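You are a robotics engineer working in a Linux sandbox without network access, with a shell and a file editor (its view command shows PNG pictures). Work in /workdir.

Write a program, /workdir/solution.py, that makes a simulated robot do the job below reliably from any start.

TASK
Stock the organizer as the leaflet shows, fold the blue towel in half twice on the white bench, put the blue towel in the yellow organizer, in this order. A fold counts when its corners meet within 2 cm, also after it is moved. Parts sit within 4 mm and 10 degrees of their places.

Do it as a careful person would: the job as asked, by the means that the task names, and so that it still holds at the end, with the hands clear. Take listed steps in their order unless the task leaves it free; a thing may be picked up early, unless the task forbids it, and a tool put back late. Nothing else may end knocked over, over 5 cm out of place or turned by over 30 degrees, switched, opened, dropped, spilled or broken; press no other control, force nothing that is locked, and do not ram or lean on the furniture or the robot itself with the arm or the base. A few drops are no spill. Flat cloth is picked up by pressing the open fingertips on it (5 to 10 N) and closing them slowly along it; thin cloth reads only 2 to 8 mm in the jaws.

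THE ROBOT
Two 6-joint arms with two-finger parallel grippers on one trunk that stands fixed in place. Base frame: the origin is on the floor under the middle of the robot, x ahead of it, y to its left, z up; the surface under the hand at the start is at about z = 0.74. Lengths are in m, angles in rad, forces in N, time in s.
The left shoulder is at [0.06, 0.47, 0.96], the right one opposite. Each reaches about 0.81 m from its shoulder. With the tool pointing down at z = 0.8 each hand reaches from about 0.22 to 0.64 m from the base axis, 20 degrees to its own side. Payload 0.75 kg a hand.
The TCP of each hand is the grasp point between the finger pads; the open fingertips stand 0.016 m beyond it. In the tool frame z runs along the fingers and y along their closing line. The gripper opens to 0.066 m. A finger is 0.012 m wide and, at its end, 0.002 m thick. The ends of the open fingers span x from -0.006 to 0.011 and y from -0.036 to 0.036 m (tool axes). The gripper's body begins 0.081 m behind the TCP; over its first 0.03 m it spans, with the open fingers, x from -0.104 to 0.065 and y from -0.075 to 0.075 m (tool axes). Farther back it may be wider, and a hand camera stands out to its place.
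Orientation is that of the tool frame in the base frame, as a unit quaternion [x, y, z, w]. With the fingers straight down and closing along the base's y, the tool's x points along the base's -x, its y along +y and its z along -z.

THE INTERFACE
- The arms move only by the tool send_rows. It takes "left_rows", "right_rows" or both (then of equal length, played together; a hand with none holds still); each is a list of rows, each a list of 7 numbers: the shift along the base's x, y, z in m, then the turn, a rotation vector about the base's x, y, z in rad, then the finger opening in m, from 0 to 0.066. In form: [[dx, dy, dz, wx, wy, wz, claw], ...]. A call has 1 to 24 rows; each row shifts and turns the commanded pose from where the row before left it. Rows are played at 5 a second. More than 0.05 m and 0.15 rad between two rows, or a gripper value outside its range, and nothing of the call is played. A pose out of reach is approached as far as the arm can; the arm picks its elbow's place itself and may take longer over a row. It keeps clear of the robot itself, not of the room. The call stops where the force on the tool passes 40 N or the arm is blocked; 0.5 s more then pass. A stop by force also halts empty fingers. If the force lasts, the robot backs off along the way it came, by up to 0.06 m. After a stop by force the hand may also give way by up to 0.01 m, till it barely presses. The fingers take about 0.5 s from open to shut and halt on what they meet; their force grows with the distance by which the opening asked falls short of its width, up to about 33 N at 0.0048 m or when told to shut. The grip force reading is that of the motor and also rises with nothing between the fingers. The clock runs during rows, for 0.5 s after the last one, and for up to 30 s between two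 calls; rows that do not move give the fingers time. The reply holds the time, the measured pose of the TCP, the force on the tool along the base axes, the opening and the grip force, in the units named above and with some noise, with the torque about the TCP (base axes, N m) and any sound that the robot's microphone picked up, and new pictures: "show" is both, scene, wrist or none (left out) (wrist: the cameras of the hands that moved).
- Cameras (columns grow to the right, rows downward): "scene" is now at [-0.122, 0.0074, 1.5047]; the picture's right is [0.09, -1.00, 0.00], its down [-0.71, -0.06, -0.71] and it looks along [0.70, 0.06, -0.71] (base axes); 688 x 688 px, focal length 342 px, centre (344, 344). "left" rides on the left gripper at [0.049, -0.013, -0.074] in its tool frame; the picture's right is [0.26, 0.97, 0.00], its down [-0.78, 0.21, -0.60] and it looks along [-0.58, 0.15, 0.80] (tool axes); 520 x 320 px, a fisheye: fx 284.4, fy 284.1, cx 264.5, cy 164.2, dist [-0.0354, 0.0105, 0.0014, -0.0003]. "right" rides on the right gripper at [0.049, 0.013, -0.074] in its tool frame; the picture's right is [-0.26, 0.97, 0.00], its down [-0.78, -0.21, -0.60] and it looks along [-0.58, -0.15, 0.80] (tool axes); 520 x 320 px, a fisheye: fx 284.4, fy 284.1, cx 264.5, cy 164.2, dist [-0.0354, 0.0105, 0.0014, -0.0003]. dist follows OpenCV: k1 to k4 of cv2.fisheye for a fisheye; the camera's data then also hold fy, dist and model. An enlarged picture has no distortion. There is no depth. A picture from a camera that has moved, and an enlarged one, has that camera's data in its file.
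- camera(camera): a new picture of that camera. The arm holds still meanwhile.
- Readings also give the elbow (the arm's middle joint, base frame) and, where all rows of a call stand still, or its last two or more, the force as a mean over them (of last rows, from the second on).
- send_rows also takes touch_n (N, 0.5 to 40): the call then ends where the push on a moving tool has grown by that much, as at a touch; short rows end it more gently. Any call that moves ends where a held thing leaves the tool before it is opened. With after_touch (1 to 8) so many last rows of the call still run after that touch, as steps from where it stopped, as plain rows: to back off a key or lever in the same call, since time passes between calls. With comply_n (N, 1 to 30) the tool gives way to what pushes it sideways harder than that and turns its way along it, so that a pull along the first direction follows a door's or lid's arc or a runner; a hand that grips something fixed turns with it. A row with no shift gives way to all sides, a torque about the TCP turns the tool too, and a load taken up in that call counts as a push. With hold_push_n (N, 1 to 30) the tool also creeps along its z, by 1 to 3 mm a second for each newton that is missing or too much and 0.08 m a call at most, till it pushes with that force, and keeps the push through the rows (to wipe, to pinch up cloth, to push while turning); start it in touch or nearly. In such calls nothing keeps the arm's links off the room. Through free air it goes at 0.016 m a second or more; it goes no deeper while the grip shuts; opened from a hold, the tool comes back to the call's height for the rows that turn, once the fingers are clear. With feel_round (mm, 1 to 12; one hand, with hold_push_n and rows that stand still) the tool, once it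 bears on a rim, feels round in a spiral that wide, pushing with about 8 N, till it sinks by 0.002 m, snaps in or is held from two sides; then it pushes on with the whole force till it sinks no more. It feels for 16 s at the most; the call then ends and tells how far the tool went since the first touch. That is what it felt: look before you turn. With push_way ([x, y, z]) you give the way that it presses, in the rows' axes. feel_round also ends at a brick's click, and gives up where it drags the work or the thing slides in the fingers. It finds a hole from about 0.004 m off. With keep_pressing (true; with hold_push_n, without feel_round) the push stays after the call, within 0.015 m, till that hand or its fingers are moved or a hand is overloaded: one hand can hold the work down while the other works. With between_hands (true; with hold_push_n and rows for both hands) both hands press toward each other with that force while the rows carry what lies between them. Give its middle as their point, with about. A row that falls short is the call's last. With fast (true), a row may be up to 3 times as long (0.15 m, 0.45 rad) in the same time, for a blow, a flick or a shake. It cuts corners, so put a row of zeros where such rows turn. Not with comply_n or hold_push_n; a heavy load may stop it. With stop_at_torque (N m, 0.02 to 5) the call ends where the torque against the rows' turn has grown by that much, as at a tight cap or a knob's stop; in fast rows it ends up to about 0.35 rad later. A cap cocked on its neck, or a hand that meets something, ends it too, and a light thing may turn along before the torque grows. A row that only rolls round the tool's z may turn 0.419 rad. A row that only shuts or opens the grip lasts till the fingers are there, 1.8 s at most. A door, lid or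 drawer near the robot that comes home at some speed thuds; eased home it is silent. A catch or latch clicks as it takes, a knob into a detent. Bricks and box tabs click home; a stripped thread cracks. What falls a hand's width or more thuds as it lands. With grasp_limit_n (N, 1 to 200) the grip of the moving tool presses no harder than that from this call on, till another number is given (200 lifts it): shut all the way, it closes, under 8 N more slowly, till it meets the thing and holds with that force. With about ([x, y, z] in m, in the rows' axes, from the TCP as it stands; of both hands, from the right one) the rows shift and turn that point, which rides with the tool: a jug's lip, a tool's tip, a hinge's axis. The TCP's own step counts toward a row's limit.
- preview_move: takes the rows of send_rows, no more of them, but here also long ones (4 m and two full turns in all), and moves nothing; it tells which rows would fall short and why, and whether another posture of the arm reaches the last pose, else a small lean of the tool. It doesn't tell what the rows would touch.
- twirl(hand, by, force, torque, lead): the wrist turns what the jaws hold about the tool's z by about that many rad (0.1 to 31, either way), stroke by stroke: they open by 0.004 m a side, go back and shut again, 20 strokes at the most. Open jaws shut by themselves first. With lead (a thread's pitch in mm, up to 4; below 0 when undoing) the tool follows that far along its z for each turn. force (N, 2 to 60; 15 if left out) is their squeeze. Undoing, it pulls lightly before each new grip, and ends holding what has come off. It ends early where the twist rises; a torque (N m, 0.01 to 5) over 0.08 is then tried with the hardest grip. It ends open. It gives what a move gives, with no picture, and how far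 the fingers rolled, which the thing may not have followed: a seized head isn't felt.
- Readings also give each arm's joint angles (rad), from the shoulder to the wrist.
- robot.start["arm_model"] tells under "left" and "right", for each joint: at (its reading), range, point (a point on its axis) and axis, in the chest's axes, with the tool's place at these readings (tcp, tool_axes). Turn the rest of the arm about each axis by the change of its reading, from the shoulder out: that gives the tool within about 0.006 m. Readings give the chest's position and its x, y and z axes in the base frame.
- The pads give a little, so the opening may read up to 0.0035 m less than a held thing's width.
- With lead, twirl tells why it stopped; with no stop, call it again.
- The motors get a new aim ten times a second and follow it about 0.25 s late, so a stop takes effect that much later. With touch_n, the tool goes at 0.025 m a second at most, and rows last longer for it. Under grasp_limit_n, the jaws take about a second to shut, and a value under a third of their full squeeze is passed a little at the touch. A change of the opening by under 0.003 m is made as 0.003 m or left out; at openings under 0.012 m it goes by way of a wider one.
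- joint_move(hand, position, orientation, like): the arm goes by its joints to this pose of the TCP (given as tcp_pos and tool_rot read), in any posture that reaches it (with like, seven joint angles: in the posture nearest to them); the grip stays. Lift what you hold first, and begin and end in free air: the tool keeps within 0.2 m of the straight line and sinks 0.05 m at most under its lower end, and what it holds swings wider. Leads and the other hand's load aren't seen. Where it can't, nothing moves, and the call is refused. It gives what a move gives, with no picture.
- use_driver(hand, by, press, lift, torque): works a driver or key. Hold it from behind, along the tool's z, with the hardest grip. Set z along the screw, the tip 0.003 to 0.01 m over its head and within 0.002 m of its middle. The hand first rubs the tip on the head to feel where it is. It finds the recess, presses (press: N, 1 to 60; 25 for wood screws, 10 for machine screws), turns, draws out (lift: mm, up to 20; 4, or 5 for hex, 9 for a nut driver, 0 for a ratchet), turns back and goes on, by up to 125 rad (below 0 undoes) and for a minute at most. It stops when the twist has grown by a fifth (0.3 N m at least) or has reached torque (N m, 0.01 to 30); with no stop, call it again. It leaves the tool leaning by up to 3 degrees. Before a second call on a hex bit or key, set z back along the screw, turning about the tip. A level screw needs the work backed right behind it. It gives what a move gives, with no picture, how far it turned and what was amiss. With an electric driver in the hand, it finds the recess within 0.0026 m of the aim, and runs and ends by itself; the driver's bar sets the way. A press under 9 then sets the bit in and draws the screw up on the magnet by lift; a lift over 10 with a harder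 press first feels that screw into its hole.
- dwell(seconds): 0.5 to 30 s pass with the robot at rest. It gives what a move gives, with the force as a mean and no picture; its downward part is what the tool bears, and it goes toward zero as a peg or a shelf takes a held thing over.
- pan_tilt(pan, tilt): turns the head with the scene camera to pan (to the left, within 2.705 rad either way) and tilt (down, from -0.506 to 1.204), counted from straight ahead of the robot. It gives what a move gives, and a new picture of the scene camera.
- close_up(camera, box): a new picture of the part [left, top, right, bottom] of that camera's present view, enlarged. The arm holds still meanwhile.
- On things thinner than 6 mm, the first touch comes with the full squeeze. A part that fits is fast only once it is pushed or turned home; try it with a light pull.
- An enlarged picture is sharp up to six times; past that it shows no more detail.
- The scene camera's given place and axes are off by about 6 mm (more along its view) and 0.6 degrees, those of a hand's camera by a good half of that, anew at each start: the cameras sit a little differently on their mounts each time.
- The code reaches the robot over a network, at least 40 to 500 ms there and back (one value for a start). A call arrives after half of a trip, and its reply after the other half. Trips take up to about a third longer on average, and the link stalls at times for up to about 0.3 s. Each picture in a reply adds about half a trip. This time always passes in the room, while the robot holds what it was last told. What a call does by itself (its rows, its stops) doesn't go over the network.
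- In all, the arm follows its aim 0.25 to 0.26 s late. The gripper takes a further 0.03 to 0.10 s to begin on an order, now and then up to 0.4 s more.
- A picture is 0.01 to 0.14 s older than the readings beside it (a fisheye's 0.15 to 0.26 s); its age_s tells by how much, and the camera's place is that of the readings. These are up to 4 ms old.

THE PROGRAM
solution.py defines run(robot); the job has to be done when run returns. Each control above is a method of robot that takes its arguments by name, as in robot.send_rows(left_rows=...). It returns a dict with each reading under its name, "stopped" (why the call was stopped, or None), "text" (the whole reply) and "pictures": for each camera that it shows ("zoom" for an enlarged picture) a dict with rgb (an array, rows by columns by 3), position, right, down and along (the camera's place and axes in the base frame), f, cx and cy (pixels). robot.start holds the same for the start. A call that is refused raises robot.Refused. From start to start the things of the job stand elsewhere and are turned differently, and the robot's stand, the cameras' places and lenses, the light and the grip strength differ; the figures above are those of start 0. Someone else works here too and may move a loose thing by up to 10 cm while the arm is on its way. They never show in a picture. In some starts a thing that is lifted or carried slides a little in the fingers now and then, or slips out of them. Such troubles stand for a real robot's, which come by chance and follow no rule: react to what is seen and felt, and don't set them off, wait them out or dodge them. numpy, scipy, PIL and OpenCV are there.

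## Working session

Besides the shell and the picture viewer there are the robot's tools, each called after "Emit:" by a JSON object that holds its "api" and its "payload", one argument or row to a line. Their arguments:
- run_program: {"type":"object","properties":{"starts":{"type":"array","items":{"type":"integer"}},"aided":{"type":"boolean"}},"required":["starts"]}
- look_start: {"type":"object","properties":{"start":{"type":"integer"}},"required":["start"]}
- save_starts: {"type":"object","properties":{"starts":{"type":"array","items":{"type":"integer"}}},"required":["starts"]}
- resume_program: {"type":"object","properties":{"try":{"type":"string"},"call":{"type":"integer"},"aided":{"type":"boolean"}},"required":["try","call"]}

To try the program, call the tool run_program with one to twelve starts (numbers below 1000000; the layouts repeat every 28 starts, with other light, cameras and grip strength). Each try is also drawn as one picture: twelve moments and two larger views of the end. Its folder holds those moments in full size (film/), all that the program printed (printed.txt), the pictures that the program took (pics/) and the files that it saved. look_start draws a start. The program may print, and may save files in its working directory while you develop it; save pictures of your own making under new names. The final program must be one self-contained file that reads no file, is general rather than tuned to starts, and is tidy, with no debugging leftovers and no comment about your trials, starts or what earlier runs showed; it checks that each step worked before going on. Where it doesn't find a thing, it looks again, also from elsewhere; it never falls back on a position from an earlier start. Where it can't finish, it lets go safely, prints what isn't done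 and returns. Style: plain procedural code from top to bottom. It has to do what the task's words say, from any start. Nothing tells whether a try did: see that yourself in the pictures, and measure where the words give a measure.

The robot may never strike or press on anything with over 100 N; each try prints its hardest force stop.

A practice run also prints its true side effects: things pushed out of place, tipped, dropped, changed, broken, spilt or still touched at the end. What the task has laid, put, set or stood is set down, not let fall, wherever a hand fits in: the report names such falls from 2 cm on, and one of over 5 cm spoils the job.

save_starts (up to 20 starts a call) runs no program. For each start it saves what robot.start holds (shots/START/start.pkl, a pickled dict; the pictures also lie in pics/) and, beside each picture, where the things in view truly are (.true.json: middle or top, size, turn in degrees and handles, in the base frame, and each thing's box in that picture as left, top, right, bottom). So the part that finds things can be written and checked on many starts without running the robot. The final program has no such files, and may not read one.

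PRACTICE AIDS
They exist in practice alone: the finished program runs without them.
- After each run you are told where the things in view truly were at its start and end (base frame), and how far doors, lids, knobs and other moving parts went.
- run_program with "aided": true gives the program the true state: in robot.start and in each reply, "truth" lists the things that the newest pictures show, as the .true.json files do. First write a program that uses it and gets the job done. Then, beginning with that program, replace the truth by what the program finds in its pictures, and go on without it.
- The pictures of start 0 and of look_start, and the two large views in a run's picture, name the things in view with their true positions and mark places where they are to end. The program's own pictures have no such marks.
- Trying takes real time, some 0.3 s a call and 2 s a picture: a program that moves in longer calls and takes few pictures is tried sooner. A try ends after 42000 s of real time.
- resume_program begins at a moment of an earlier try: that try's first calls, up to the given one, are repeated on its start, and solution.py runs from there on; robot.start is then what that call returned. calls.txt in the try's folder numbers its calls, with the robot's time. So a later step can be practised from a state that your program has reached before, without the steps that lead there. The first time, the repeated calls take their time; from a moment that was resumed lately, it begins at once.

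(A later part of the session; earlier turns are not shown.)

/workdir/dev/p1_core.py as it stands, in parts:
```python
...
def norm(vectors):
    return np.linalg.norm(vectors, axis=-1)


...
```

```bash
cd /workdir; cat dev/p6_fold.py; cat dev/e28.py; cat dev/x_towel.py
```

```text
# ---------------------------------------------------------------- folding the towel

INSET = 0.022                # how far from its sides the towel's end is held


def full_edge(pair):
    """Which of the towel's sides lies flat between these corners, or None."""
    side = int(edge_length(pair) > 0.306)
    square = all(abs(corner['angle'] - np.pi / 2) < 0.4 for corner in pair.values())
    return side if square and -0.024 < edge_length(pair) - SIDES[side] < 0.012 else None


def curling(hand, point, inward, side, bite, roll, lean=0):
    """The grip on an edge: the finger on one side rests on the towel, the other comes up to it along the bench. Or None."""
    yaw, opening = bearing(inward) - side * np.pi / 2, bite + 0.014
    pose = level_tips(hand, at(point + (bite - opening / 2) * inward, CLOTH + 0.001), yaw, lean, 0.95)
    return pose and {'pose': rolled(pose, yaw, side * roll), 'yaw': yaw, 'lean': lean, 'opening': opening, 'drift': opening / 2 * inward}


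def pair_grips(pair, layers):
    """Both hands' grips for the end between two flat corners, or None."""
    along, ahead = frame_of(pair)
    leans = {'left': np.interp(edge_length(pair), [0.14, 0.17, 0.2], [0.33, 0.15, 0]),      # which keep the hands apart
             'right': np.interp(edge_length(pair), [0.2, 0.27], [0.72, 0])}
    grips = {hand: curling(hand, corner['point'] - SIDE[hand] * INSET * along, ahead, SIDE[hand], 0.036, 0.027 * layers, leans[hand])
             for hand, corner in pair.items()}
    return grips if all(grips[hand] and room_at(pair[hand]['point']) > 0.012 for hand in ARM) else None


def take_end(robot, pair, layers):
    """Looks at two flat corners from close by and takes the end between them. Tells whether it did."""
    for hand, camera in hover(robot, pair_grips(pair, layers)).items():
        seen = corner_in(camera, pair[hand])
        dump(camera, 'over_' + hand[0]); log('   over', hand, seen is not None and (mm(seen - pair[hand]['point']), nearest_true(at(seen, CLOTH))))
        if seen is None or norm(seen - pair[hand]['point']) > 0.02:
            return False
        pair[hand]['point'] = seen
    grips = pair_grips(pair, layers)
    return grips is not None and close_on_cloth(robot, grips, 10, 0.006)


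def lead_end(robot, frame, stations, step=0.02):
    """Leads the held end through stations: the way ahead of a left corner (x, y, heading), the height and the hands' pitch."""
    width = norm(tips('left') - tips('right'))
    return lead_cloth(robot, {hand: [[*on_organizer((x, -INSET - k * width), BENCH + z, frame), frame[2] - SIDE[hand] * np.pi / 2,
                                      ARM[hand]['lean'], pitch / (1 + k)] for x, z, pitch in stations]
                              for k, hand in enumerate(ARM)}, step)


def lay_end(robot, frame, way, last, level, pitch):
    """Lowers the held end, going ahead or back, lets it fall on the end that lies and sweeps it flat with the trailing fingers."""
    for short, z in ((last + 0.009, 0.008), (last, 0)):
        lead_end(robot, frame, [(-way * short, level + z, pitch)], 0.013)
    tell(robot, frame, 'low%d' % (1 + (way > 0)), list(ARM) if way < 0 else ['left'])
    shift = at(0.012 * way * heading(frame[2]), 0.004)
    send(robot, {hand: [(share * shift, DOWN) for share in (0, 0.2, 0.6, 1, 1)] for hand in ARM},
         {hand: [0.012, 0.035, 0.05, 0.05] for hand in ARM})
    lead_end(robot, frame, [(-0.01 * way, level, 0), (0.022 * way, level - 0.002, 0)], 0.013)
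    leave_cloth(robot, list(ARM))


def fold_first(robot, pair, length):
    """Hangs the towel from this end, lays half of it down and brings the end onto the one that lies. Tells whether it did."""
    def frame():
        middle, (along, ahead) = (lying['left']['point'] + lying['right']['point']) / 2, frame_of(lying)
        return np.r_[middle + (width / 2 + INSET) * along, bearing(ahead)]

    if not take_end(robot, pair, 1):
        return False
    width = norm((tips('left') - tips('right'))[:2])
    lying = hang_and_lay(robot, width, length - 0.018, fold_corner()[1] + edge_length(pair) / 2 + 0.01)
    width = norm((tips('left') - tips('right'))[:2])
    if (lying is None or abs(edge_length(lying) - edge_length(pair)) > 0.03
            or not lead_end(robot, frame(), [(0.1, 0.065, -0.15), (0.055, 0.032, -0.15)])):
        lay_rest(robot, lying)
        return False
    for hand in ARM:
        camera = hand_view(robot, hand)
        seen = corner_in(camera, lying[hand])
        dump(camera, 'again_' + hand[0]); log('   again', hand, seen is not None and (mm(seen - lying[hand]['point']), nearest_true(at(seen, CLOTH))))
        lying[hand]['point'] = lying[hand]['point'] if seen is None else seen
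    lay_end(robot, frame(), -1, 0.022, 0.013, -0.15)
    TOWEL['middle'] = on_organizer((length / 4, -edge_length(lying) / 2), 0, frame())[:2]
    return True


def far_end(camera, guess, width):
    """The far left corner (x, y, heading) of the half that lies, from its far edge and the sides next to it."""
    blue = is_blue(camera['rgb'])
    bare = ~blue & (cv2.GaussianBlur(camera['rgb'], (0, 0), 1).mean(2) > 0.45 * WHITE['scene'].mean())
    shades = cv2.GaussianBlur(np.dstack([blue, bare]).astype(np.float32), (0, 0), 2)
    marks = np.array([(0, -y, 1, 0, 1) for y in np.arange(0.004, width - 0.02, 0.004)]
                     + [(-x, y, 0, side, weight * (1.5 - x / 0.06)) for x in np.arange(0.004, 0.08, 0.004)
                        for y, side, weight in ((0, 1, 1), (-width, -1, 0.4))])

    def score(poses):
        inside, outside = (sample(camera, on_organizer(marks[:, :2] + way * marks[:, 2:4], CLOTH + 0.002, poses), shades)
                           for way in (-0.0025, 0.0025))
        return (inside[..., 0] * outside[..., 1]) @ marks[:, 4]

    steps = np.meshgrid(np.arange(-0.06, 0.061, 0.004), np.arange(-0.04, 0.041, 0.004), np.arange(-0.45, 0.46, 0.05))
    poses = guess + np.stack(steps, -1).reshape(-1, 3)
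    pose, best = climb(score, poses[np.argmax(score(poses))], [0.002, 0.002, 0.025])
    log('   far end', mm(pose), '%.1f' % best, nearest_true(at(pose, CLOTH)))
    return pose if best > 10 else guess.copy()


def fold_second(robot, pair, length, breadth):
    """Takes both layers by their near end and turns them over onto the far end, like a page. Tells whether it did."""
    if not take_end(robot, pair, 2):
        return False
    back = length - 0.055
    guess = np.array([max(TOP['edges'][0] + length / 2 + 0.015, 0.25 + back), tips('left')[1] + INSET, -0.03])
    held = lead_end(robot, guess, [(tips('left')[0] - guess[0] - 0.015, 0.04, -0.1), (-back, 0.085, 0)])
    camera = scene_zoom(robot, on_organizer((-0.05, -0.07), CLOTH + 0.02, guess), 0.17); dump(camera, 'up_s')
    corner = far_end(camera, guess, breadth)
    tell(robot, corner, 'held', ['left'])
    if not held or not lead_end(robot, corner, [(0.01 - length / 2, 0.088, 0.1), (-0.09, 0.06, 0.25), (-0.055, 0.035, 0.3)]):
        lead_end(robot, guess, [(-back, 0.08, 0), (-back, 0.02, 0)])
        let_go(robot, list(ARM), 0.05)
        return False
    camera = hand_view(robot, 'left'); dump(camera, 'near_l')
    seen = corner_in(camera, {'point': corner[:2], 'inward': -heading(corner[2] + np.pi / 4)})
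    log('   corner', seen is not None and (mm(seen - corner[:2]), nearest_true(at(seen, CLOTH))))
    corner[:2] = corner[:2] if seen is None else seen
    lay_end(robot, corner, 1, 0.027, 0.016, 0.3)
    TOWEL['middle'] = on_organizer((-length / 4, -breadth / 2), 0, corner)[:2]
    return True


def iron(robot, outline, way):
    """Strokes the curl out of the pile of corners that points to this heading, and presses it flat."""
    corner, yaw = outline[np.argmax(outline @ heading(way))], way - np.pi / 2
    poses = [level_tips('left', at(corner - back * heading(way), CLOTH + z), yaw) for back, z in ((0.07, 0.014), (0.045, 0.012), (0.022, 0.009))]
    if any(pose is None for pose in poses):
        return
    hover(robot, {'left': {'pose': poses[0], 'opening': 0.02}}, None)
    move_through(robot, 'left', poses, 0.012)
    ARM['left']['tip'] = low_tip(poses[-1][1])
    log('   iron', mm(tips('left') - at(corner, BENCH)))
    hold_still(robot, 'left', [0.02] * 10, hold_push_n=10, push_way=[0, 0, -1])
    log('   ironed', mm(tips('left') - at(corner, BENCH)), true_gaps())
    ARM['left']['slack'][1] = 1
    leave_cloth(robot, ['left'])


def turn_to(robot, outline, front, goal, place, lag):
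    """Shoves the folded towel to a place, with the side that faces the heading front toward the heading goal.
    It lags behind the hand's turn by up to so much. Returns its outline and that side's heading."""
    for _ in range(3):
        middle, _, _, angle = box_of(outline)
        front += wrap(4 * (angle - front)) / 4
        turn = wrap(goal - front)
        if abs(turn) < 0.22 and norm(place - middle) < 0.035:
            break
        more = np.clip(0.6 * turn, -lag, lag)
        if not any(shove(robot, middle, middle + share * (place - middle), turn + more) for share in (1, 0.7, 0.4, 0)):
            shove(robot, middle, place, 0)
            turn = 0
        outline, front = look_at_towel(robot), front + turn
        log('  TURNED', true_gaps(), box_of(outline))
    return outline, front + wrap(4 * (box_of(outline)[3] - front)) / 4


def fold_again(robot, outline, length):
    """Turns the folded towel so that its open side faces left, and folds it from its near end. Tells whether it did."""
    place = fold_corner() + [length / 2 + 0.005, 0.11]
    outline, _ = turn_to(robot, outline, 0, -np.pi / 2, place, 0.25)
    for _ in range(2):
        pair = near_corners(outline)
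        snap('turned')
        if pair_grips(pair, 2) is not None and fold_second(robot, pair, length, box_of(outline)[2] - 0.003):
            return True
        outline = look_at_towel(robot)
        if not is_folded(outline, 1):
            break
    return False


def is_folded(outline, times):
    """Whether the outline is that of the towel folded so many times."""
    _, long, short, _ = box_of(outline)
    sizes = [SIDES / [1, 2], SIDES[::-1] / [1, 2]] if times == 1 else [SIDES[::-1] / 2]
    over = [np.array([long, short]) - size for size in sizes]
    return area_of(outline) > 0.86 * long * short and any((-0.015 < more).all() and (more < 0.02 + 0.006 * times).all() for more in over)


def open_towel(robot, outline, state):
    """Does one thing toward laying the towel flat: spreads it from two corners, drags it by one or shakes it out."""
    score, pair = best_pair(outline)
    drag = plan_drag(outline, state['drags']) if score < 0.3 * 0.75 ** len(state['drags']) else None
    state['tries'] += 1
    if (state['tries'] > 4 and score < 0.5) or state['tries'] > 7 or (drag is None and score < 0.1):
        snap('shake %.2f' % score)
        shake_out(robot, outline)
        state.update(drags=[], tries=0)
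    elif drag is not None:
        snap('drag %.2f' % score, [(drag['corner']['point'], drag['end'])])
        if not drag_towel(robot, drag):
            return
        state['drags'] = [(rot_z(drag['turn'])[:2, :2] @ way, 0.6 * weight) for way, weight in state['drags'] + [(-unit(drag['body']), 1.6)]]
    else:
        snap('pair %.2f' % score, [(pair['right']['point'], pair['left']['point'])])
        if not spread_towel(robot, pair):
            return
        state.update(drags=[], spread=True)
    TOWEL['missed'].clear()


def fold_towel(robot):
    """Opens the heap and folds the towel twice. Tells whether the folds came out right."""
    state = {'drags': [], 'tries': 0}
    for _ in range(40):
        outline = look_at_towel(robot)
        pair, spread = near_corners(outline), state.pop('spread', False)
        log('LOOK', 'area %.2f' % (area_of(outline) / SIDES.prod()), mm(edge_length(pair)), ['%.0f' % np.degrees(c['angle']) for c in pair.values()], [mm(c['straight']) for c in pair.values()], mm(pair['right']['point']), pair_grips(pair, 1) is not None)
        if (full_edge(pair) is None or area_of(outline) < (0.45 if spread else 0.7) * SIDES.prod()
                or min(min(corner['straight']) for corner in pair.values()) < 0.04 or pair_grips(pair, 1) is None):
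            open_towel(robot, outline, state)
            continue
        snap('fold', [(pair['right']['point'], pair['left']['point'])])
        width, length = np.roll(SIDES, full_edge(pair))
        if not fold_first(robot, pair, length):
            state['spread'] = True
            continue
        outline = look_at_towel(robot)
        snap('F1'); log('FOLD1', true_gaps(), box_of(outline), is_folded(outline, 1))
        if is_folded(outline, 1) and fold_again(robot, outline, width):
            outline = look_at_towel(robot)
            snap('F2'); log('FOLD2', spread4(), true_gaps(), box_of(outline), is_folded(outline, 2))
            if is_folded(outline, 2):
                iron(robot, outline, np.pi / 4)
                return True
        state['tries'] = 0
    return False


# ---------------------------------------------------------------- putting the towel away

TRAY, HALF_TRAY = np.array([0.055, 0]), np.array([0.106, 0.123])


def tray_entry():
    """The heading over the tray's nearest free wall, and how far that wall is from the tray's middle."""
    walls = ((-np.pi / 2, HALF_TRAY[1]), (np.pi, HALF_TRAY[0]), (np.pi / 2, HALF_TRAY[1]))
    return min(((wrap(ORGANIZER['pose'][2] + way), half) for way, half in walls), key=lambda wall: abs(wall[0] + np.pi / 2))


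def crease_grip(point, front, bite=0.02):
    return curling('right', point, -heading(front), 1, bite, 0.2)


def edge_in(camera, point, front):
    """How far beyond a point a camera shows the towel's edge that faces this heading. Or None."""
    steps = np.stack(np.meshgrid(np.arange(0.025, -0.025, -0.0005), np.arange(-0.03, 0.03, 0.001)), -1)
    blue = is_blue(sample(camera, on_organizer(steps, CLOTH + 0.005, np.r_[point, front])))
    rows = blue.any(1) & ~blue[:, 0]
    return np.percentile(steps[0, np.argmax(blue[rows], 1), 0], 75) if rows.sum() > 15 else None


def take_crease(robot, outline, front):
    """Takes the folded towel by the very edge of the crease that faces this heading. Tells whether it holds it."""
    middle, way = box_of(outline)[0], heading(front)
    point = middle + ((outline - middle) @ way)[np.abs(cross(way, outline - middle)) < 0.01].max() * way
    for bite in (0.02, 0.027):
        grip = crease_grip(point, front, bite)
        beyond = grip and edge_in(hover(robot, {'right': grip})['right'], point, front)
        log('   crease', beyond)
        point = point + (beyond or 0) * way
        grip = crease_grip(point, front, bite)
        if beyond is not None and grip and close_on_cloth(robot, {'right': grip}, 8, 0.006):
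            return True
    return False


def draw_into_tray(robot, depth):
    """Draws the held towel, which is so deep, over the wall into the tray and lets go."""
    (entry, half), tray = tray_entry(), on_organizer(TRAY + [0.012, 0], 0)[:2]
    peek(robot, 'T1', ['right'])
    end = min(depth / 2 - 0.01, half - 0.045)
    stations = ((-half - 0.027, 0.8), (-0.05, 0.8), (end, 0.78), (end, FLOOR + 0.014))
    lead_cloth(robot, {'right': [[*tips('right')[:2], 0.785, ARM['right']['yaw']]]
                       + [[*(tray + along * heading(entry)), z, entry + np.pi / 2] for along, z in stations]}, 0.02)
    peek(robot, 'T3', ['right'])
    let_go(robot, ['right'], 0.036)
    TOWEL['middle'] = tray


def beyond_tray(outline):
    """How far the outline reaches over the tray's walls."""
    return (np.abs(in_organizer(outline) - TRAY) - HALF_TRAY).max()


def put_towel_in(robot):
    """Puts the folded towel, whose last crease faces the robot, in the tray. Tells whether it lies within the walls."""
    front, outline = np.pi, look_at_towel(robot)
    for _ in range(6):
        (entry, half), tray, middle = tray_entry(), on_organizer(TRAY, 0)[:2], box_of(outline)[0]
        if beyond_tray(outline) < 0.006:
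            return True
        if beyond_tray(middle[None]) < -0.03:
            shove(robot, middle, tray, 0, FLOOR + 0.002)
        else:
            if organizer_gap(outline).min() > -0.02:
                place = tray - (half + 0.125) * heading(entry)
                while crease_grip(place + 0.11 * heading(entry) + [0.02, 0.02], entry) is None and place[0] > 0.4:
                    place = place - [0.01, 0]
                outline, front = turn_to(robot, outline, front, entry, place, 0.03)
                snap('staged')
            front += wrap(4 * (box_of(outline)[3] - front)) / 4
            if take_crease(robot, outline, front):
                draw_into_tray(robot, np.ptp(outline @ heading(front)))
        outline = look_at_towel(robot)
        snap('T', mid=(0.52, -0.15)); log('PUT', true_gaps(), box_of(outline), mm(beyond_tray(outline)))
    return beyond_tray(outline) < 0.006

def run(robot):
    begin(robot); LIMIT[0] = TRUTH['time'] + 480
    try:
        look_over_bench(robot); home = ORGANIZER['pose']
        back = make_room(robot)
        if not fold_towel(robot): return log('NOT FOLDED')
        outline = look_at_towel(robot); snap('ironed'); log('IRONED', spread4(), true_gaps()); LIMIT[0] += 40
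        ok = put_towel_in(robot); log('IN', ok, spread4())
        if ok: log('BACK', slide_back(robot, back), mm(ORGANIZER['pose'] - home)); look_at_towel(robot); log('END', spread4(), true_gaps())
    except GiveUp as e: log('GIVEUP', e)

def mm(v, d=0): return ((np.asarray(v) * 1e3).round(d) if d else (np.asarray(v) * 1e3).round().astype(int)).ravel().tolist()
OFFS = []
def tc(): return corners() + (at(np.median(OFFS, 0), 0) if OFFS else 0)
def learn_offset(outline):
    C = outline_corners(outline)
    for p in corners():
        c = min(C, key=lambda c: norm(c['point'] - p[:2]))
        if p[2] < 0.7425 and abs(c['angle'] - 1.57) < 0.3 and norm(c['point'] - p[:2]) < 0.018: OFFS.append(c['point'] - 0.001 * c['inward'] - p[:2])
def nearest_true(p):
    if 'blue towel' not in TRUTH: return ''
    k = np.argmin(norm(tc() - p)); return 'c%d%s' % (k, str(mm(tc()[k] - p)).replace(' ', ''))
def true_gaps():
    if 'blue towel' not in TRUTH: return ''
    T = tc(); return ' '.join('%d-%d%s' % (j, i, str(mm(T[j] - T[i])).replace(' ', '')) for i in range(4) for j in range(4) if (T[i][2], i) < (T[j][2], j) and norm(T[i] - T[j]) < 0.07)
def snap(tag,arrows=(),mid=(0.52,0.2),half=0.33):
    cam=TOWEL['camera']; g=level_grid(mid,half,0.001,0.743); im=sample(cam,g)[::-1,::-1,::-1].copy()
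    px=lambda q:(int((mid[1]+half-q[1])*1e3),int((mid[0]+half-q[0])*1e3)); T=TRUTH.get('blue towel')
    for k,p in enumerate(tc() if T else []):
        u=px(on_level(cam['pos'],unit(p-cam['pos']),0.743))
        cv2.circle(im,u,3,(0,0,255),1); cv2.putText(im,'%d:%d'%(k,round((p[2]-0.74)*1e3)),(u[0]+5,u[1]),0,0.7,(0,0,255),2)
    for a,b in arrows: cv2.arrowedLine(im,px(a),px(b),(0,160,0),2,tipLength=0.08)
    cv2.putText(im,'s%d.%d %s'%(start_no(),SHOT[0],tag),(5,36),0,1.2,(0,100,0),3)
    cv2.imwrite('top%02d.png'%SHOT[0],im); dump(cam,tag,'top%02d.pkl'%SHOT[0]); SHOT[0]+=1
    log('TOP',SHOT[0]-1,tag,T and T['lies_open'],T and mm(tc()))
def dump(cam,tag,fn=None,**more):
    if fn is None: fn='w%03d_%s.pkl'%(KEPT[0],tag); KEPT[0]+=1
    T=TRUTH.get('blue towel')
    pickle.dump(dict(more,cam=cam,tag=tag,truth=T,tc=T and tc(),top=dict(TOP,towel=None),org=dict(ORGANIZER),leaf=dict(LEAFLET),pose={h:tcp(h) for h in ARM},tips={h:tips(h) for h in ARM if 'tip' in ARM[h]}),open(fn,'wb'))
def wide(robot, tag, z=0.9):
    cam = scene_zoom(robot, at(fold_corner() + [0.07, 0.16], z), 0.25); dump(cam, tag); log('  ', tag, mm(tc()) if 'blue towel' in TRUTH else '', [ARM[h]['width'] for h in ARM], true_gaps())
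```

```bash
cd /workdir; cat dev/p1_core.py | sed -n 1,400p; cat dev/x_dev.py dev/x_resume.py dev/e27.py
```

```text
import cv2
import numpy as np
from scipy.optimize import least_squares
from scipy.spatial import cKDTree
from scipy.spatial.transform import Rotation

# ---------------------------------------------------------------- the robot and the bench

BENCH = 0.74
SHOULDER = {'left': np.array([0.06, 0.47, 0.96]), 'right': np.array([0.06, -0.47, 0.96])}
SIDE = {'left': 1, 'right': -1}
UPPER_ARM, BEND, FOREARM, HAND = np.hypot(0.0595, 0.3), np.arctan2(0.0595, 0.3), 0.3, 0.1998
REACH = 0.59                 # the farthest that the wrist is sent from the shoulder
TIP = 0.016                  # the fingertips beyond the TCP
OPEN = 0.066
DOWN = np.diag([-1.0, 1.0, -1.0])
UP = np.array([0.0, 0.0, 1.0])

# What is known of each arm (readings, friction state, calibration) and of the scene camera.
ARM = {hand: {'slack': np.zeros(6), 'grip': OPEN, 'error': np.zeros(14)} for hand in SHOULDER}
SCENE = {'error': np.zeros(6)}


class GiveUp(Exception):
    """A step can't be finished."""


# ---------------------------------------------------------------- geometry

def rot(vector):
    return Rotation.from_rotvec(vector).as_matrix()


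def rot_y(angle):
    return rot(np.multiply.outer(angle, [0, 1, 0]).reshape(-1, 3)).reshape(np.shape(angle) + (3, 3))


def rot_z(angle):
    return rot(np.multiply.outer(angle, [0, 0, 1]).reshape(-1, 3)).reshape(np.shape(angle) + (3, 3))


def norm(vectors):
    return np.linalg.norm(vectors, axis=-1)


def unit(vectors):
    return vectors / np.maximum(norm(vectors), 1e-12)[..., None]


def wrap(angle):
    return (angle + np.pi) % (2 * np.pi) - np.pi


def bearing(vector):
    return np.arctan2(vector[1], vector[0])


def heading(angle):
    return np.array([np.cos(angle), np.sin(angle)])


def at(point, z):
    return np.array([point[0], point[1], z])


def tool(yaw, tilt=0.0):
    """Fingers down, closing across the heading yaw, their tips tilted toward that heading."""
    return rot_z(yaw) @ rot_y(-tilt) @ DOWN


def turn_between(a, b):
    return Rotation.from_matrix(b @ a.T).as_rotvec()


def yaw_of(hand, pose):
    """The hand's yaw, counted so that it lies within the wrist's range round the arm's own bearing."""
    outward = bearing(pose[0] - HAND * pose[1][:, 2] - SHOULDER[hand])
    return outward + wrap(bearing(pose[1][:, 1]) - np.pi / 2 - outward)


def line(hand, start, end, step=0.035, turn=0.13):
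    """Poses between two poses, without the first, with the wrist going straight."""
    wrist, swing = start[0] - HAND * start[1][:, 2], yaw_of(hand, end) - yaw_of(hand, start)
    shift, lean = end[0] - HAND * end[1][:, 2] - wrist, turn_between(start[1], rot_z(-swing) @ end[1])
    count = max(1, int(np.ceil(max(norm(end[0] - start[0]) / step, np.hypot(swing, norm(lean)) / turn))))
    shares = np.arange(1, count + 1) / count
    turned = rot_z(swing * shares) @ rot(np.outer(shares, lean)) @ start[1]
    return list(zip(wrist + np.outer(shares, shift) + HAND * turned[..., 2], turned))


# ---------------------------------------------------------------- the arm's model

def forward(hand, q):
    upper = rot_z(q[0]) @ rot_y(q[1])
    fore = upper @ rot_y(q[2])
    axes = fore @ rot_z(q[3]) @ rot_y(q[4]) @ rot_z(q[5])
    return SHOULDER[hand] + upper @ [0.0595, 0, 0.3] + FOREARM * fore[:, 2] + HAND * axes[:, 2], axes


def inverse(hand, position, axes):
    """The joint angles for a pose, or for many."""
    wrist = position - HAND * axes[..., 2] - SHOULDER[hand]
    fold = np.arccos(np.clip((norm(wrist) ** 2 - UPPER_ARM ** 2 - FOREARM ** 2) / (2 * UPPER_ARM * FOREARM), -1, 1))
    waist = np.arctan2(wrist[..., 1], wrist[..., 0])
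    pitch = (np.arctan2(norm(wrist[..., :2]), wrist[..., 2]) + fold
             - np.arctan2(FOREARM * np.sin(fold), UPPER_ARM + FOREARM * np.cos(fold)))
    rest = np.swapaxes(rot_z(waist) @ rot_y(pitch), -1, -2) @ axes
    return np.stack([waist, pitch - fold - BEND, fold + BEND, np.arctan2(rest[..., 1, 2], rest[..., 0, 2]),
                     np.arccos(np.clip(rest[..., 2, 2], -1, 1)), np.arctan2(rest[..., 2, 1], -rest[..., 2, 0])], -1)


def reaches(hand, position, axes, reach=REACH):
    span = norm(position - HAND * axes[..., 2] - SHOULDER[hand])
    q = np.abs(inverse(hand, position, axes))
    return (0.16 < span) & (span < reach) & (q[..., 3] < 1.6) & (0.25 < q[..., 4]) & (q[..., 4] < 2.08) & (q[..., 5] < 2.9)


def joint_error(q, error):
    """How far the joints truly are from their readings: an offset each, and a sag under the arm's weight."""
    upper, fore, hand = np.sin([q[1] + BEND, q[1] + q[2], q[1] + q[2] + q[4]])
    sag = error[12:14] * [(upper + 0.7 * fore + 0.15 * hand) / 1.5 - 0.8, fore + 0.2 * hand - 1]
    return error[:6] + [0, sag[0], sag[1], 0, 0, 0]


def true_pose(hand, read, error):
    q = inverse(hand, *read)
    return forward(hand, q + joint_error(q, error))


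def read_joints(hand, pose):
    """The joint readings at which the tool truly has this pose."""
    q, error = inverse(hand, *pose), ARM[hand]['error']
    return q - joint_error(q - joint_error(q, error), error)


def lead(q, slack):
    """How far the command has to run ahead of the joints, slack being the way (-1 to 1) they last went."""
    out = UPPER_ARM * np.sin(q[1] + BEND) + FOREARM * np.sin(q[1] + q[2]) + HAND * np.sin(q[1] + q[2] + q[4])
    band = np.array([0.002, np.interp(out, [0.3, 0.4, 0.55], [0.013, 0.016, 0.02]), 0.007, 0.002, 0.002, 0.001])
    return slack * band + [0, np.interp(out, [0.35, 0.55], [0, -0.016]), 0, 0, 0, 0]


def tcp(hand):
    return true_pose(hand, ARM[hand]['read'], ARM[hand]['error'])


# ---------------------------------------------------------------- cameras

def given_camera(picture):
    camera = dict(picture, pos=np.array(picture['position']))
    camera['axes'] = np.column_stack([picture['right'], picture['down'], picture['along']])
    return camera


def scene_camera(picture, error):
    camera = given_camera(picture)
    camera.update(pos=camera['pos'] + error[:3], axes=rot(error[3:]) @ camera['axes'])
    return camera


def hand_camera(picture, hand, read, error):
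    camera = given_camera(picture)
    position, axes = true_pose(hand, read, error)
    camera.update(pos=position + axes @ ((camera['pos'] - read[0]) @ read[1] + error[6:9]),
                  axes=axes @ rot(error[9:12]) @ read[1].T @ camera['axes'])
    return camera


def lens(camera, angle):
    return 1 + sum(k * angle ** (2 * i + 2) for i, k in enumerate(camera['dist']))


def project(camera, points):
    local = (points - camera['pos']) @ camera['axes']
    if 'dist' in camera:
        radius = np.maximum(norm(local[..., :2]), 1e-9)
        angle = np.arctan2(radius, local[..., 2])
        scale = angle * lens(camera, angle) / radius
    else:
        scale = 1 / np.maximum(local[..., 2], 1e-6)
    return local[..., :2] * scale[..., None] * [camera['f'], camera.get('fy', camera['f'])] + [camera['cx'], camera['cy']]


def rays(camera, pixels):
    flat = (np.asarray(pixels) - [camera['cx'], camera['cy']]) / [camera['f'], camera.get('fy', camera['f'])]
    depth = np.ones(flat.shape[:-1])
    if 'dist' in camera:
        angle = bent = np.maximum(norm(flat), 1e-9)
        for _ in range(6):
            angle = bent / lens(camera, angle)
        depth = bent / np.tan(angle)
    return unit(np.concatenate([flat, depth[..., None]], -1)) @ camera['axes'].T


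def on_level(origin, directions, z=BENCH):
    return origin + directions * ((z - origin[2]) / np.minimum(directions[..., 2], -0.05))[..., None]


def sample(camera, points, image=None, outside=0):
    """The picture's values where these points (a grid) appear in it."""
    pixels = project(camera, points).astype(np.float32)
    return cv2.remap(camera['rgb'] if image is None else image, pixels[..., 0], pixels[..., 1], cv2.INTER_LINEAR,
                     borderValue=outside)


def level_grid(middle, half, pitch, z=BENCH):
    steps = np.arange(-half, half, pitch)
    return np.stack(np.broadcast_arrays(middle[0] + steps[:, None], middle[1] + steps[None], z), -1)


def box_around(camera, points):
    pixels = project(camera, np.asarray(points))
    size = camera['rgb'].shape[1::-1]
    low, high = np.clip(pixels.min(0), 0, np.subtract(size, 12)), np.clip(pixels.max(0), 12, size)
    return [int(low[0]), int(low[1]), int(max(high[0], low[0] + 12)), int(max(high[1], low[1] + 12))]


def scene_zoom(robot, middle, half):
    """An enlarged picture of the scene camera round a point."""
    camera = scene_camera(SCENE['picture'], SCENE['error'])
    corners = [middle + half * (a * camera['axes'][:, 0] + b * camera['axes'][:, 1]) for a in (-1, 1) for b in (-1, 1)]
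    picture = note(robot.close_up(camera='scene', box=box_around(camera, corners)))['pictures']['zoom']
    return scene_camera(picture, SCENE['error'])


def hand_view(robot, hand):
    picture = note(robot.camera(camera=hand))['pictures'][hand]
    return hand_camera(picture, hand, ARM[hand]['read'], ARM[hand]['error'])


def mounted(camera, pose):
    """A hand's camera in the tool's axes."""
    return dict(camera, pos=(camera['pos'] - pose[0]) @ pose[1], axes=pose[1].T @ camera['axes'])


def covered(camera, clouds, margin=0):
    """The pixels that the hulls of these clouds of points cover."""
    mask = np.zeros(camera['rgb'].shape[:2], np.uint8)
    for cloud in clouds:
        cv2.fillConvexPoly(mask, cv2.convexHull(np.clip(project(camera, cloud), -2000, 3000).round().astype(np.int32)), 1)
    return cv2.dilate(mask, np.ones((2 * margin + 1,) * 2))


# ---------------------------------------------------------------- moving

def note(reply):
    for hand, arm in ARM.items():
        if hand + '_tcp_pos' in reply:
            arm['read'] = np.array(reply[hand + '_tcp_pos']), Rotation.from_quat(reply[hand + '_tool_rot']).as_matrix()
            arm['width'] = reply[hand + '_grip_width']
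            arm['force'] = np.array(reply[hand + '_wrist_force'])
    return reply


def send(robot, commands, grips, **options):
    """Plays each hand's list of command poses, the first of which is where its command stands."""
    rows = {hand: [] for hand in commands}
    for k in range(1, len(next(iter(commands.values())))):
        steps = {hand: np.r_[poses[k][0] - poses[k - 1][0], turn_between(poses[k - 1][1], poses[k][1])]
                 for hand, poses in commands.items()}
        parts = int(max(max(norm(s[:3]) / 0.049, norm(s[3:]) / 0.147) for s in steps.values())) + 1
        for hand, step in steps.items():
            rows[hand] += [[*map(float, step / parts), float(grips[hand][k - 1])]] * parts
    count = len(next(iter(rows.values())))
    for first in range(0, count, 24):
        asked = {hand + '_rows': rows[hand][first:first + 24] for hand in rows}
        asked.update({name: value for name, value in options.items() if name != 'show' or first + 24 >= count})
        reply = note(robot.send_rows(**asked))
        for hand in rows:
            ARM[hand]['grip'] = asked[hand + '_rows'][-1][6]
        if reply['stopped']:
            break
    return reply


def follow(robot, paths, grip=None, **options):
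    """Moves each hand through its true poses, with the command leading the joints by their friction."""
    count = max(map(len, paths.values()))
    commands, grips = {}, {}
    for hand, path in paths.items():
        arm = ARM[hand]
        q = inverse(hand, *arm['read'])
        commands[hand] = [forward(hand, q + lead(q, arm['slack']))]
        for pose in path + path[-1:] * (count - len(path)):
            before, q = q, read_joints(hand, pose)
            arm['slack'] = np.clip(arm['slack'] + (q - before) / 0.0015, -1, 1)
            commands[hand].append(forward(hand, q + lead(q, arm['slack'])))
        grips[hand] = np.broadcast_to(arm['grip'] if grip is None else grip, count)
    return send(robot, commands, grips, **options)


def move(robot, hand, position, axes, step=0.035, **options):
    return follow(robot, {hand: line(hand, tcp(hand), (np.array(position, float), axes), step)}, **options)


def move_through(robot, hand, poses, step=0.035, **options):
    path = [tcp(hand)]
    for pose in poses:
        path += line(hand, path[-1], pose, step)
    return follow(robot, {hand: path[1:]}, **options)


def settle(robot, hand, position, axes, within=0.0015, tries=3):
    """Corrects what is left of a move."""
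    for _ in range(tries):
        if norm(tcp(hand)[0] - position) < within:
            break
        move(robot, hand, position, axes)


def hold_still(robot, hand, grips, **options):
    """Rows that move only the fingers."""
    still = [ARM[hand]['read']] * (len(grips) + 1)
    return send(robot, {hand: still}, {hand: grips}, **options)


def parked(hand):
    """A pose in which the arm hides nothing of the bench from the scene camera."""
    return np.array([0.22, 0.72 * SIDE[hand], 1.02]), tool(0.7 * SIDE[hand])


# ---------------------------------------------------------------- calibration on the bench's scratches

def scratches(camera, middle, half):
    """The scratches near a point: for each its ray in the camera's axes, then numbers for its shade and direction."""
    grid = level_grid(middle, half, 0.001)
    colour = cv2.GaussianBlur(sample(camera, grid).astype(np.float32), (0, 0), 0.8) + 1
    grey = colour.mean(2)
    bare = (np.ptp(colour, axis=2) < 0.33 * colour.max(2)) & (colour[..., 2] < 1.12 * colour[..., 0]) & (grey > 20)
    if bare.sum() < 1000:
        return np.zeros((0, 6))
    bare &= grey > 0.42 * np.percentile(grey[bare], 85)
    bare &= camera['pos'][2] - BENCH > 0.5 * norm(grid - camera['pos'])
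    bare = cv2.erode(bare.astype(np.uint8), np.ones((7, 7)))
    contrast = np.log((grey + 0.5) / (cv2.medianBlur(np.clip(grey, 0, 255).astype(np.uint8), 17) + 1.0))
    found = []
    for shade, least in ((-1, 0.055), (1, 0.045)):
        count, labels, stats, _ = cv2.connectedComponentsWithStats((shade * contrast > least).astype(np.uint8))
        for label in np.flatnonzero((stats[:, 4] >= 10) & (stats[:, 4] < 250)):
            left, top, width, height = stats[label, :4]
            cells = tuple(np.add(np.nonzero(labels[top:top + height, left:left + width] == label), [[top], [left]]))
            weights = shade * contrast[cells]
            if not bare[cells].all() or weights.max() < 1.5 * least:
                continue
            spread, ways = np.linalg.eigh(np.cov(grid[cells][:, :2].T, aweights=weights))
            if spread[0] < 0.0016 ** 2:
                ray = unit((weights @ grid[cells] / weights.sum() - camera['pos']) @ camera['axes'])
                length = min(np.sqrt(12 * spread[1]), 0.015)
                found.append([*ray, 0.05 * shade, *(0.8 * length * heading(2 * bearing(ways[:, 1])))])
    return np.array(found).reshape(-1, 6)


def laid_out(camera, marks):
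    """The scratches' places on the bench, followed by their shades and directions."""
    return np.column_stack([on_level(camera['pos'], marks[:, :3] @ camera['axes'].T)[:, :2], marks[:, 3:]])


def finger_mask(pictures):
    """What stays dark in all of a hand's pictures."""
    grey = np.percentile([picture['rgb'].max(2) for picture in pictures], 70, axis=0).astype(np.float32)
    dark, light = np.percentile(grey, [12, 70])
    return cv2.GaussianBlur(grey, (0, 0), 0.6) < (dark + light) / 2


FINGER_CORNERS = np.array([[0.0072, -0.0334, TIP], [0.0072, 0.0334, TIP]])


def fingertip_pixels(camera, read, mask):
    """Where the outermost corners of the open fingers are in a hand's picture."""
    pixels, tips = np.column_stack([columns, rows]), []
    for corner in FINGER_CORNERS:
        tip, back = project(camera, read[0] + np.array([corner, corner - [0.003, 0, 0.02]]) @ read[1].T)
        near = pixels[norm(pixels - tip) < 28]
        if len(near) < 20:
            return None
        height = near @ unit(tip - back)
        tips.append(near[height > height.max() - 0.7].mean(0))
    return np.array(tips)


def rough_error(hand, views, tree):
    """The joint offsets for the turn of the hand that lays most of its scratches on the scene camera's."""
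    steps = np.radians(np.arange(-7.5, 7.6, 1.5))
    turns = Rotation.from_rotvec(np.stack(np.meshgrid(steps, steps, steps), -1).reshape(-1, 3)).as_matrix()
    score = np.zeros(len(turns))
    for picture, read, marks in views:
        camera, waist = given_camera(picture), rot_z(inverse(hand, *read)[0])
        turned = waist @ turns @ waist.T
        origins = (read[0] + turned @ (camera['pos'] - read[0]))[:, None]
        ways = np.einsum('tij,nj->tni', turned @ camera['axes'], marks[:, :3])
        places = (origins + ways * (BENCH - origins[..., 2:]) / ways[..., 2:])[..., :2]
        looks = np.broadcast_to(marks[:, 3:], (len(turns), len(marks), 3))
        score += np.exp(-0.5 * (tree.query(np.concatenate([places, looks], -1))[0] / 0.008) ** 2).sum(1)
    read = views[0][1]
    waist = rot_z(inverse(hand, *read)[0])
    best = waist @ turns[np.argmax(score)] @ waist.T
    return np.r_[inverse(hand, read[0], best @ read[1]) - inverse(hand, *read), np.zeros(8)]



import pickle, os, time, json
LOG=[]; TRUTH={}
_note=note
def note(reply):
    if reply.get('truth'):
        for t in reply['truth']:
            if 'nipple' not in t['name'] and 'centre' in t: TRUTH[t['name']]=t
        TRUTH['all']=reply['truth']
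    if 'time' in reply: TRUTH['time']=reply['time']
    return _note(reply)
def log(*a):
    with open('log.txt','a') as f: print('%.0f'%TRUTH.get('time',0),*a,file=f)
np.set_printoptions(precision=4,suppress=True,linewidth=200)
def start_no(): return int(os.getcwd().split('start')[-1].split('_')[0])
def cached_calibrate(robot):
    note(robot.start); fn='/workdir/cache/cal%d.pkl'%start_no()
    if os.path.exists(fn):
        follow(robot, {hand: line(hand, tcp(hand), parked(hand), 0.045) for hand in ARM})
        pic = note(robot.pan_tilt(pan=0.08, tilt=0.85))['pictures']['scene']
        A,S,V=pickle.load(open(fn,'rb')); SCENE.update(S); SCENE['picture']=pic
        for h in ARM: ARM[h]['error']=A[h]['error']; ARM[h]['fingers']=A[h]['fingers']
        return V
    t0=time.time(); V=calibrate(robot); log('cal',time.time()-t0,[len(V[h]) for h in V],SCENE['error'],[ARM[h]['error'] for h in ARM])
    pickle.dump((ARM,SCENE,V),open(fn,'wb')); pickle.dump(TRUTH,open(fn.replace('cal','truth'),'wb'))
    follow(robot, {hand: line(hand, tcp(hand), (tcp(hand)[0]+[0,0,0.1],tool(0)), 0.045) for hand in ARM})
    follow(robot, {hand: line(hand, tcp(hand), parked(hand), 0.045) for hand in ARM})
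    return V
def corners(): return np.array(TRUTH['blue towel']['own_corners'])

_send=send
def send(robot,commands,grips,**o):
    t0=TRUTH.get('time',0); r=_send(robot,commands,grips,**o); n=len(next(iter(commands.values())))
    if n<5 and r['time']-t0>5.5 and not o.get('hold_push_n') and not o.get('touch_n'): log('  SLOW %.1f'%(r['time']-t0),r['text'][:260].replace('\n',' | '))
    if r['stopped']: log('  STOP',r['stopped'][11:82],r['left_wrist_force'],r['right_wrist_force'])
    return r
SHOT=[0]
def truth_box():
    o=TRUTH['yellow organizer']; a=np.radians(o['yaw']+90)
    return {'middle':np.array(o['centre'][:2]),'yaw':a}
KEPT=[0]
def keep(tag,hand,view,nipple,held=None):
    cam={k:v for k,v in view.items() if k not in('colour','classes')}
    pickle.dump(dict(tag=tag,hand=hand,cam=cam,mount=ARM[hand]['camera']|{'rgb':None},pose=tcp(hand),width=ARM[hand]['width'],k=NIPPLES.index(nipple) if False else [n is nipple for n in NIPPLES].index(True),held=held,nipples=[dict(n) for n in NIPPLES],org=ORGANIZER['pose'],white=dict(WHITE),truth=TRUTH.get('all')),open('k%03d_%s.pkl'%(KEPT[0],tag),'wb')); KEPT[0]+=1
def log_truth():
    out=[]
    for n in NIPPLES:
        T=[t for t in TRUTH.get('all',[]) if t['name'].startswith(n['kind']) and abs(t['size'][2]-n['length'])<0.003]
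        out.append(n['state'][:2]+(':%d/%d'%(1e3*norm(np.array(T[0]['centre'])-n['middle']),T[0]['tilt']) if T and n['middle'] is not None else ''))
    log('TRUTH',*out)
def begin(robot):
    V = cached_calibrate(robot)
    for h in ARM: ARM[h]['camera'] = mounted(hand_view(robot, h), tcp(h))
    WHITE.update(scene=white_of(SCENE['bench']), left=white_of(V['left']), right=white_of(V['right']))
    find_bench([read_view(c, 'scene') for c in SCENE['bench']])
    H = cv2.dilate(ARM['right']['fingers'].astype(np.uint8), np.ones((5, 5)))
    return [read_view(c, 'right', H) for c in V['right']]
def keep_views(views):
    pickle.dump(dict(views=[{k:v for k,v in w.items() if k not in('colour','classes')}|{'seen':w['colour'][...,3]>0.5} for w in views],nipples=[dict(n) for n in NIPPLES],org=ORGANIZER['pose'],white=dict(WHITE),top=dict(TOP),truth=TRUTH.get('all')),open('s%03d.pkl'%KEPT[0],'wb'))
def experiment(robot): pass
LIMIT=[1e9]
_follow=follow
def follow(robot,paths,grip=None,**o):
    if TRUTH.get('time',0)>LIMIT[0]: LIMIT[0]=1e9; raise GiveUp('time limit')
    return _follow(robot,paths,grip,**o)

def resumed(robot, dumpfile):
    note(robot.start); note(robot.dwell(seconds=0.5))
    A,S,V=pickle.load(open('/workdir/cache/cal%d.pkl'%start_no(),'rb')); SCENE.update(S)
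    for h in ARM: ARM[h]['error']=A[h]['error']; ARM[h]['fingers']=A[h]['fingers']; ARM[h]['grip']=min(ARM[h]['width'],OPEN)
    SCENE['picture']=note(robot.camera(camera='scene'))['pictures']['scene']
    D=pickle.load(open('/workdir/runs/'+dumpfile,'rb')); TOP.update(D['top']); ORGANIZER.update(D['org']); LEAFLET.update(D['leaf'])
    WHITE.update(scene=white_of(SCENE['bench']), left=white_of(V['left']), right=white_of(V['right']))
    OFFS.append((D['tc'][0]-np.array(D['truth']['own_corners'])[0])[:2]); TOWEL['middle']=D['tc'].mean(0)[:2]
def peek(robot, tag, hands=(), half=0.2, at_=None):
    p = np.mean([tcp(h)[0] for h in hands], 0) - [0, 0, 0.03] if at_ is None else at_
    dump(scene_zoom(robot, p, half), tag + '_s')
    for h in hands: dump(hand_view(robot, h), tag + '_' + h[0])
    log('  ', tag, mm(tc()) if 'blue towel' in TRUTH else '', [ARM[h]['width'] for h in hands], true_gaps())
def tell(robot, corner, tag, hands):
    def rel(p): return str(mm((p[:2] - corner[:2]) @ rot_z(corner[2])[:2, :2]) + mm(p[2] - BENCH)).replace(' ', '')
    dump(scene_zoom(robot, on_organizer((-0.06, -0.07), CLOTH + 0.02, corner), 0.17), tag + '_s')
    for h in hands: dump(hand_view(robot, h), tag + '_' + h[0])
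    log('      ' + tag, *[rel(tips(h)) for h in ARM if 'tip' in ARM[h]], '|', *[rel(p) for p in (tc() if 'blue towel' in TRUTH else [])])
def spread4():
    if 'blue towel' not in TRUTH: return ''
    T = tc(); return 'MAX %d' % (1e3 * norm(T[:, None] - T).max())
def from_above(robot, outline, tag, hand='left'):
    middle = at(box_of(outline)[0], CLOTH); yaw = bearing(middle - SHOULDER[hand]); axes = tool(yaw, -0.3)
    mount = ARM[hand]['camera']; position = middle + [0, 0, 0.27] - 0.08 * at(heading(yaw), 0) - axes @ mount['pos']
    while not reaches(hand, position, axes) and position[0] > 0.2:
        position = position - 0.01 * at(heading(yaw), 0); axes = rot(-0.035 * at(heading(yaw + np.pi / 2), 0)) @ axes
    move(robot, hand, position, axes, 0.048, grip=OPEN); dump(hand_view(robot, hand), tag + '_above')

VAR = ['']; PAR = {}
def pop():
    Q = json.load(open('/workdir/dev/queue.json'))
    if 'mock' not in os.getcwd(): json.dump(Q[1:], open('/workdir/dev/queue.json', 'w'))
    return Q[int(os.environ.get('V', 0))]
def show(robot, tag):
    outline = look_at_towel(robot); snap(tag); log(tag, spread4(), true_gaps(), box_of(outline)); return outline
def finish(robot, outline):
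    log('F2', spread4()); from_above(robot, outline, 'F2')
    log('put', put_towel_in(robot), spread4())
    from_above(robot, look_at_towel(robot), 'T', 'right')
    return True
def run(robot):
    v = VAR[0] = pop(); resumed(robot, '026_start0/top02.pkl' if 'all' in v else '026_start0/top03.pkl'); log('VARIANT', v); PAR.update(eval('dict(%s)' % v.split(':')[1]))
    for h in ARM: ARM[h]['camera'] = mounted(hand_view(robot, h), tcp(h))
    try:
        if "all" in v: return fold_towel(robot) and finish(robot, show(robot, "ironed"))
        if fold_again(robot, look_at_towel(robot), 0.297): finish(robot, show(robot, 'F2'))
    except GiveUp as e: log('GIVEUP', e)
```

```bash
cd /workdir
cat > dev/chain.py <<'E'
import numpy as np
def sim(rows,L=0.31,c=0.04,drag=1.0,mu=0.3,N=16):
    l=L/N; p=np.c_[np.zeros(N+1),L+c-l*np.arange(N+1)]; v=0*p; dt=0.002
    aim=np.vstack([[0,L+c],[0,L+c]+np.cumsum(rows,0)]); T=0.2*np.arange(len(aim)); h=p[0].copy(); h2=h.copy(); first=None; far=0
    for t in np.arange(0,T[-1]+1.0,dt):
        a=np.array([np.interp(t-0.1,T,aim[:,k]) for k in (0,1)]); h2+=(a-h2)*dt/0.075; h+=(h2-h)*dt/0.075
        v[:,1]-=9.81*dt; v*=1-drag*dt; q=p+v*dt; q[0]=h
        for it in range(25):
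            for o in (0,1):
                i=np.arange(o,N,2); d=q[i+1]-q[i]; n=np.linalg.norm(d,axis=1)[:,None]; e=d/n*(n-l)/2; q[i]+=e; q[i+1]-=e; q[0]=h
        pen=np.maximum(-q[:,1],0)
        if pen.any():
            if first is None: d=q[-1]-q[-3]; first=(t,np.degrees(np.arctan2(d[0],-d[1])),q[-1,0],v[-1].copy())
            q[:,1]+=pen; dx=q[:,0]-p[:,0]; q[:,0]-=np.clip(dx,-mu*pen,mu*pen)
        v=(q-p)/dt; p=q; far=max(far,h[0])
    lying=p[p[:,1]<0.002]; 
    return 't %.2f ang %3.0f xtouch %.3f v %s | tip %.3f lying %.3f span %.3f hand %s far %.3f'%(*first[:3],first[3].round(2),p[-1,0],l*(len(lying)-1),lying[-1,0]-lying[0,0],h.round(3),far) if first else 'none'
if __name__=='__main__':
  for name,c,rows in [('slow',.04,[(-.02,-.015)]*12),
    ('n1',.02,[(.049,0)]*2+[(-.042,-.025)]+[(-.03,-.039)]*4),
    ('f1',.04,[(.06,0)]*2+[(-.06,-.05),(-.05,-.08),(-.04,-.06)]),
    ('f2',.04,[(.08,0)]*2+[(-.06,-.05),(-.05,-.08),(-.04,-.06)]),
    ('f3',.04,[(.08,0)]*2+[(-.04,-.07),(-.05,-.08),(-.05,-.05)]),
    ('f4',.04,[(-.04,0)]*2+[(.06,0)]*2+[(0,-.02),(-.06,-.09),(-.05,-.07),(-.03,-.02)]),
    ('f5',.04,[(.1,0),(.1,0),(-.03,-.08),(-.06,-.08),(-.05,-.04)]),
    ]:
    for drag in (0.5,3): print(name,drag,sim(np.array(rows),c=c,drag=drag))
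E
time python3 dev/chain.py
```

```text
slow 0.5 t 0.78 ang  -2 xtouch -0.058 v [-0.18 -0.09] | tip -0.089 lying 0.116 span 0.078 hand [-0.24  0.17] far 0.000
slow 3 t 0.78 ang   2 xtouch -0.042 v [-0.15 -0.1 ] | tip -0.050 lying 0.116 span 0.116 hand [-0.24  0.17] far 0.000
n1 0.5 t 0.94 ang  40 xtouch 0.154 v [-0.37 -0.32] | tip 0.065 lying 0.136 span 0.097 hand [-0.064  0.149] far 0.080
n1 3 t 0.83 ang  11 xtouch 0.119 v [ 0.28 -0.09] | tip 0.112 lying 0.155 span 0.155 hand [-0.064  0.149] far 0.080
f1 0.5 t 0.93 ang  57 xtouch 0.189 v [-0.37 -0.48] | tip 0.097 lying 0.136 span 0.136 hand [-0.03  0.16] far 0.097
f1 3 t 0.82 ang   9 xtouch 0.139 v [ 0.37 -0.19] | tip 0.108 lying 0.136 span 0.097 hand [-0.03  0.16] far 0.097
f2 0.5 t 0.97 ang  59 xtouch 0.239 v [-0.58 -0.71] | tip 0.124 lying 0.136 span 0.136 hand [0.01 0.16] far 0.132
f2 3 t 0.84 ang  17 xtouch 0.194 v [ 0.45 -0.12] | tip 0.184 lying 0.136 span 0.136 hand [0.01 0.16] far 0.132
f3 0.5 t 0.91 ang  59 xtouch 0.268 v [-0.1  -0.28] | tip 0.167 lying 0.155 span 0.155 hand [0.02 0.15] far 0.137
f3 3 t 0.75 ang  -8 xtouch 0.144 v [ 0.56 -0.31] | tip 0.137 lying 0.136 span 0.058 hand [0.02 0.15] far 0.137
f4 0.5 t 1.42 ang  35 xtouch 0.163 v [-0.37 -0.44] | tip 0.023 lying 0.155 span 0.155 hand [-0.1   0.15] far 0.035
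f4 3 t 1.29 ang  14 xtouch 0.087 v [ 0.36 -0.24] | tip 0.057 lying 0.136 span 0.097 hand [-0.1   0.15] far 0.035
f5 0.5 t 0.92 ang  64 xtouch 0.331 v [-0.19 -0.39] | tip 0.192 lying 0.155 span 0.155 hand [0.06 0.15] far 0.177
f5 3 t 0.74 ang -12 xtouch 0.166 v [ 0.7  -0.39] | tip 0.181 lying 0.136 span 0.058 hand [0.06 0.15] far 0.177
real	0m12.157s
user	0m12.217s
sys	0m0.016s
```

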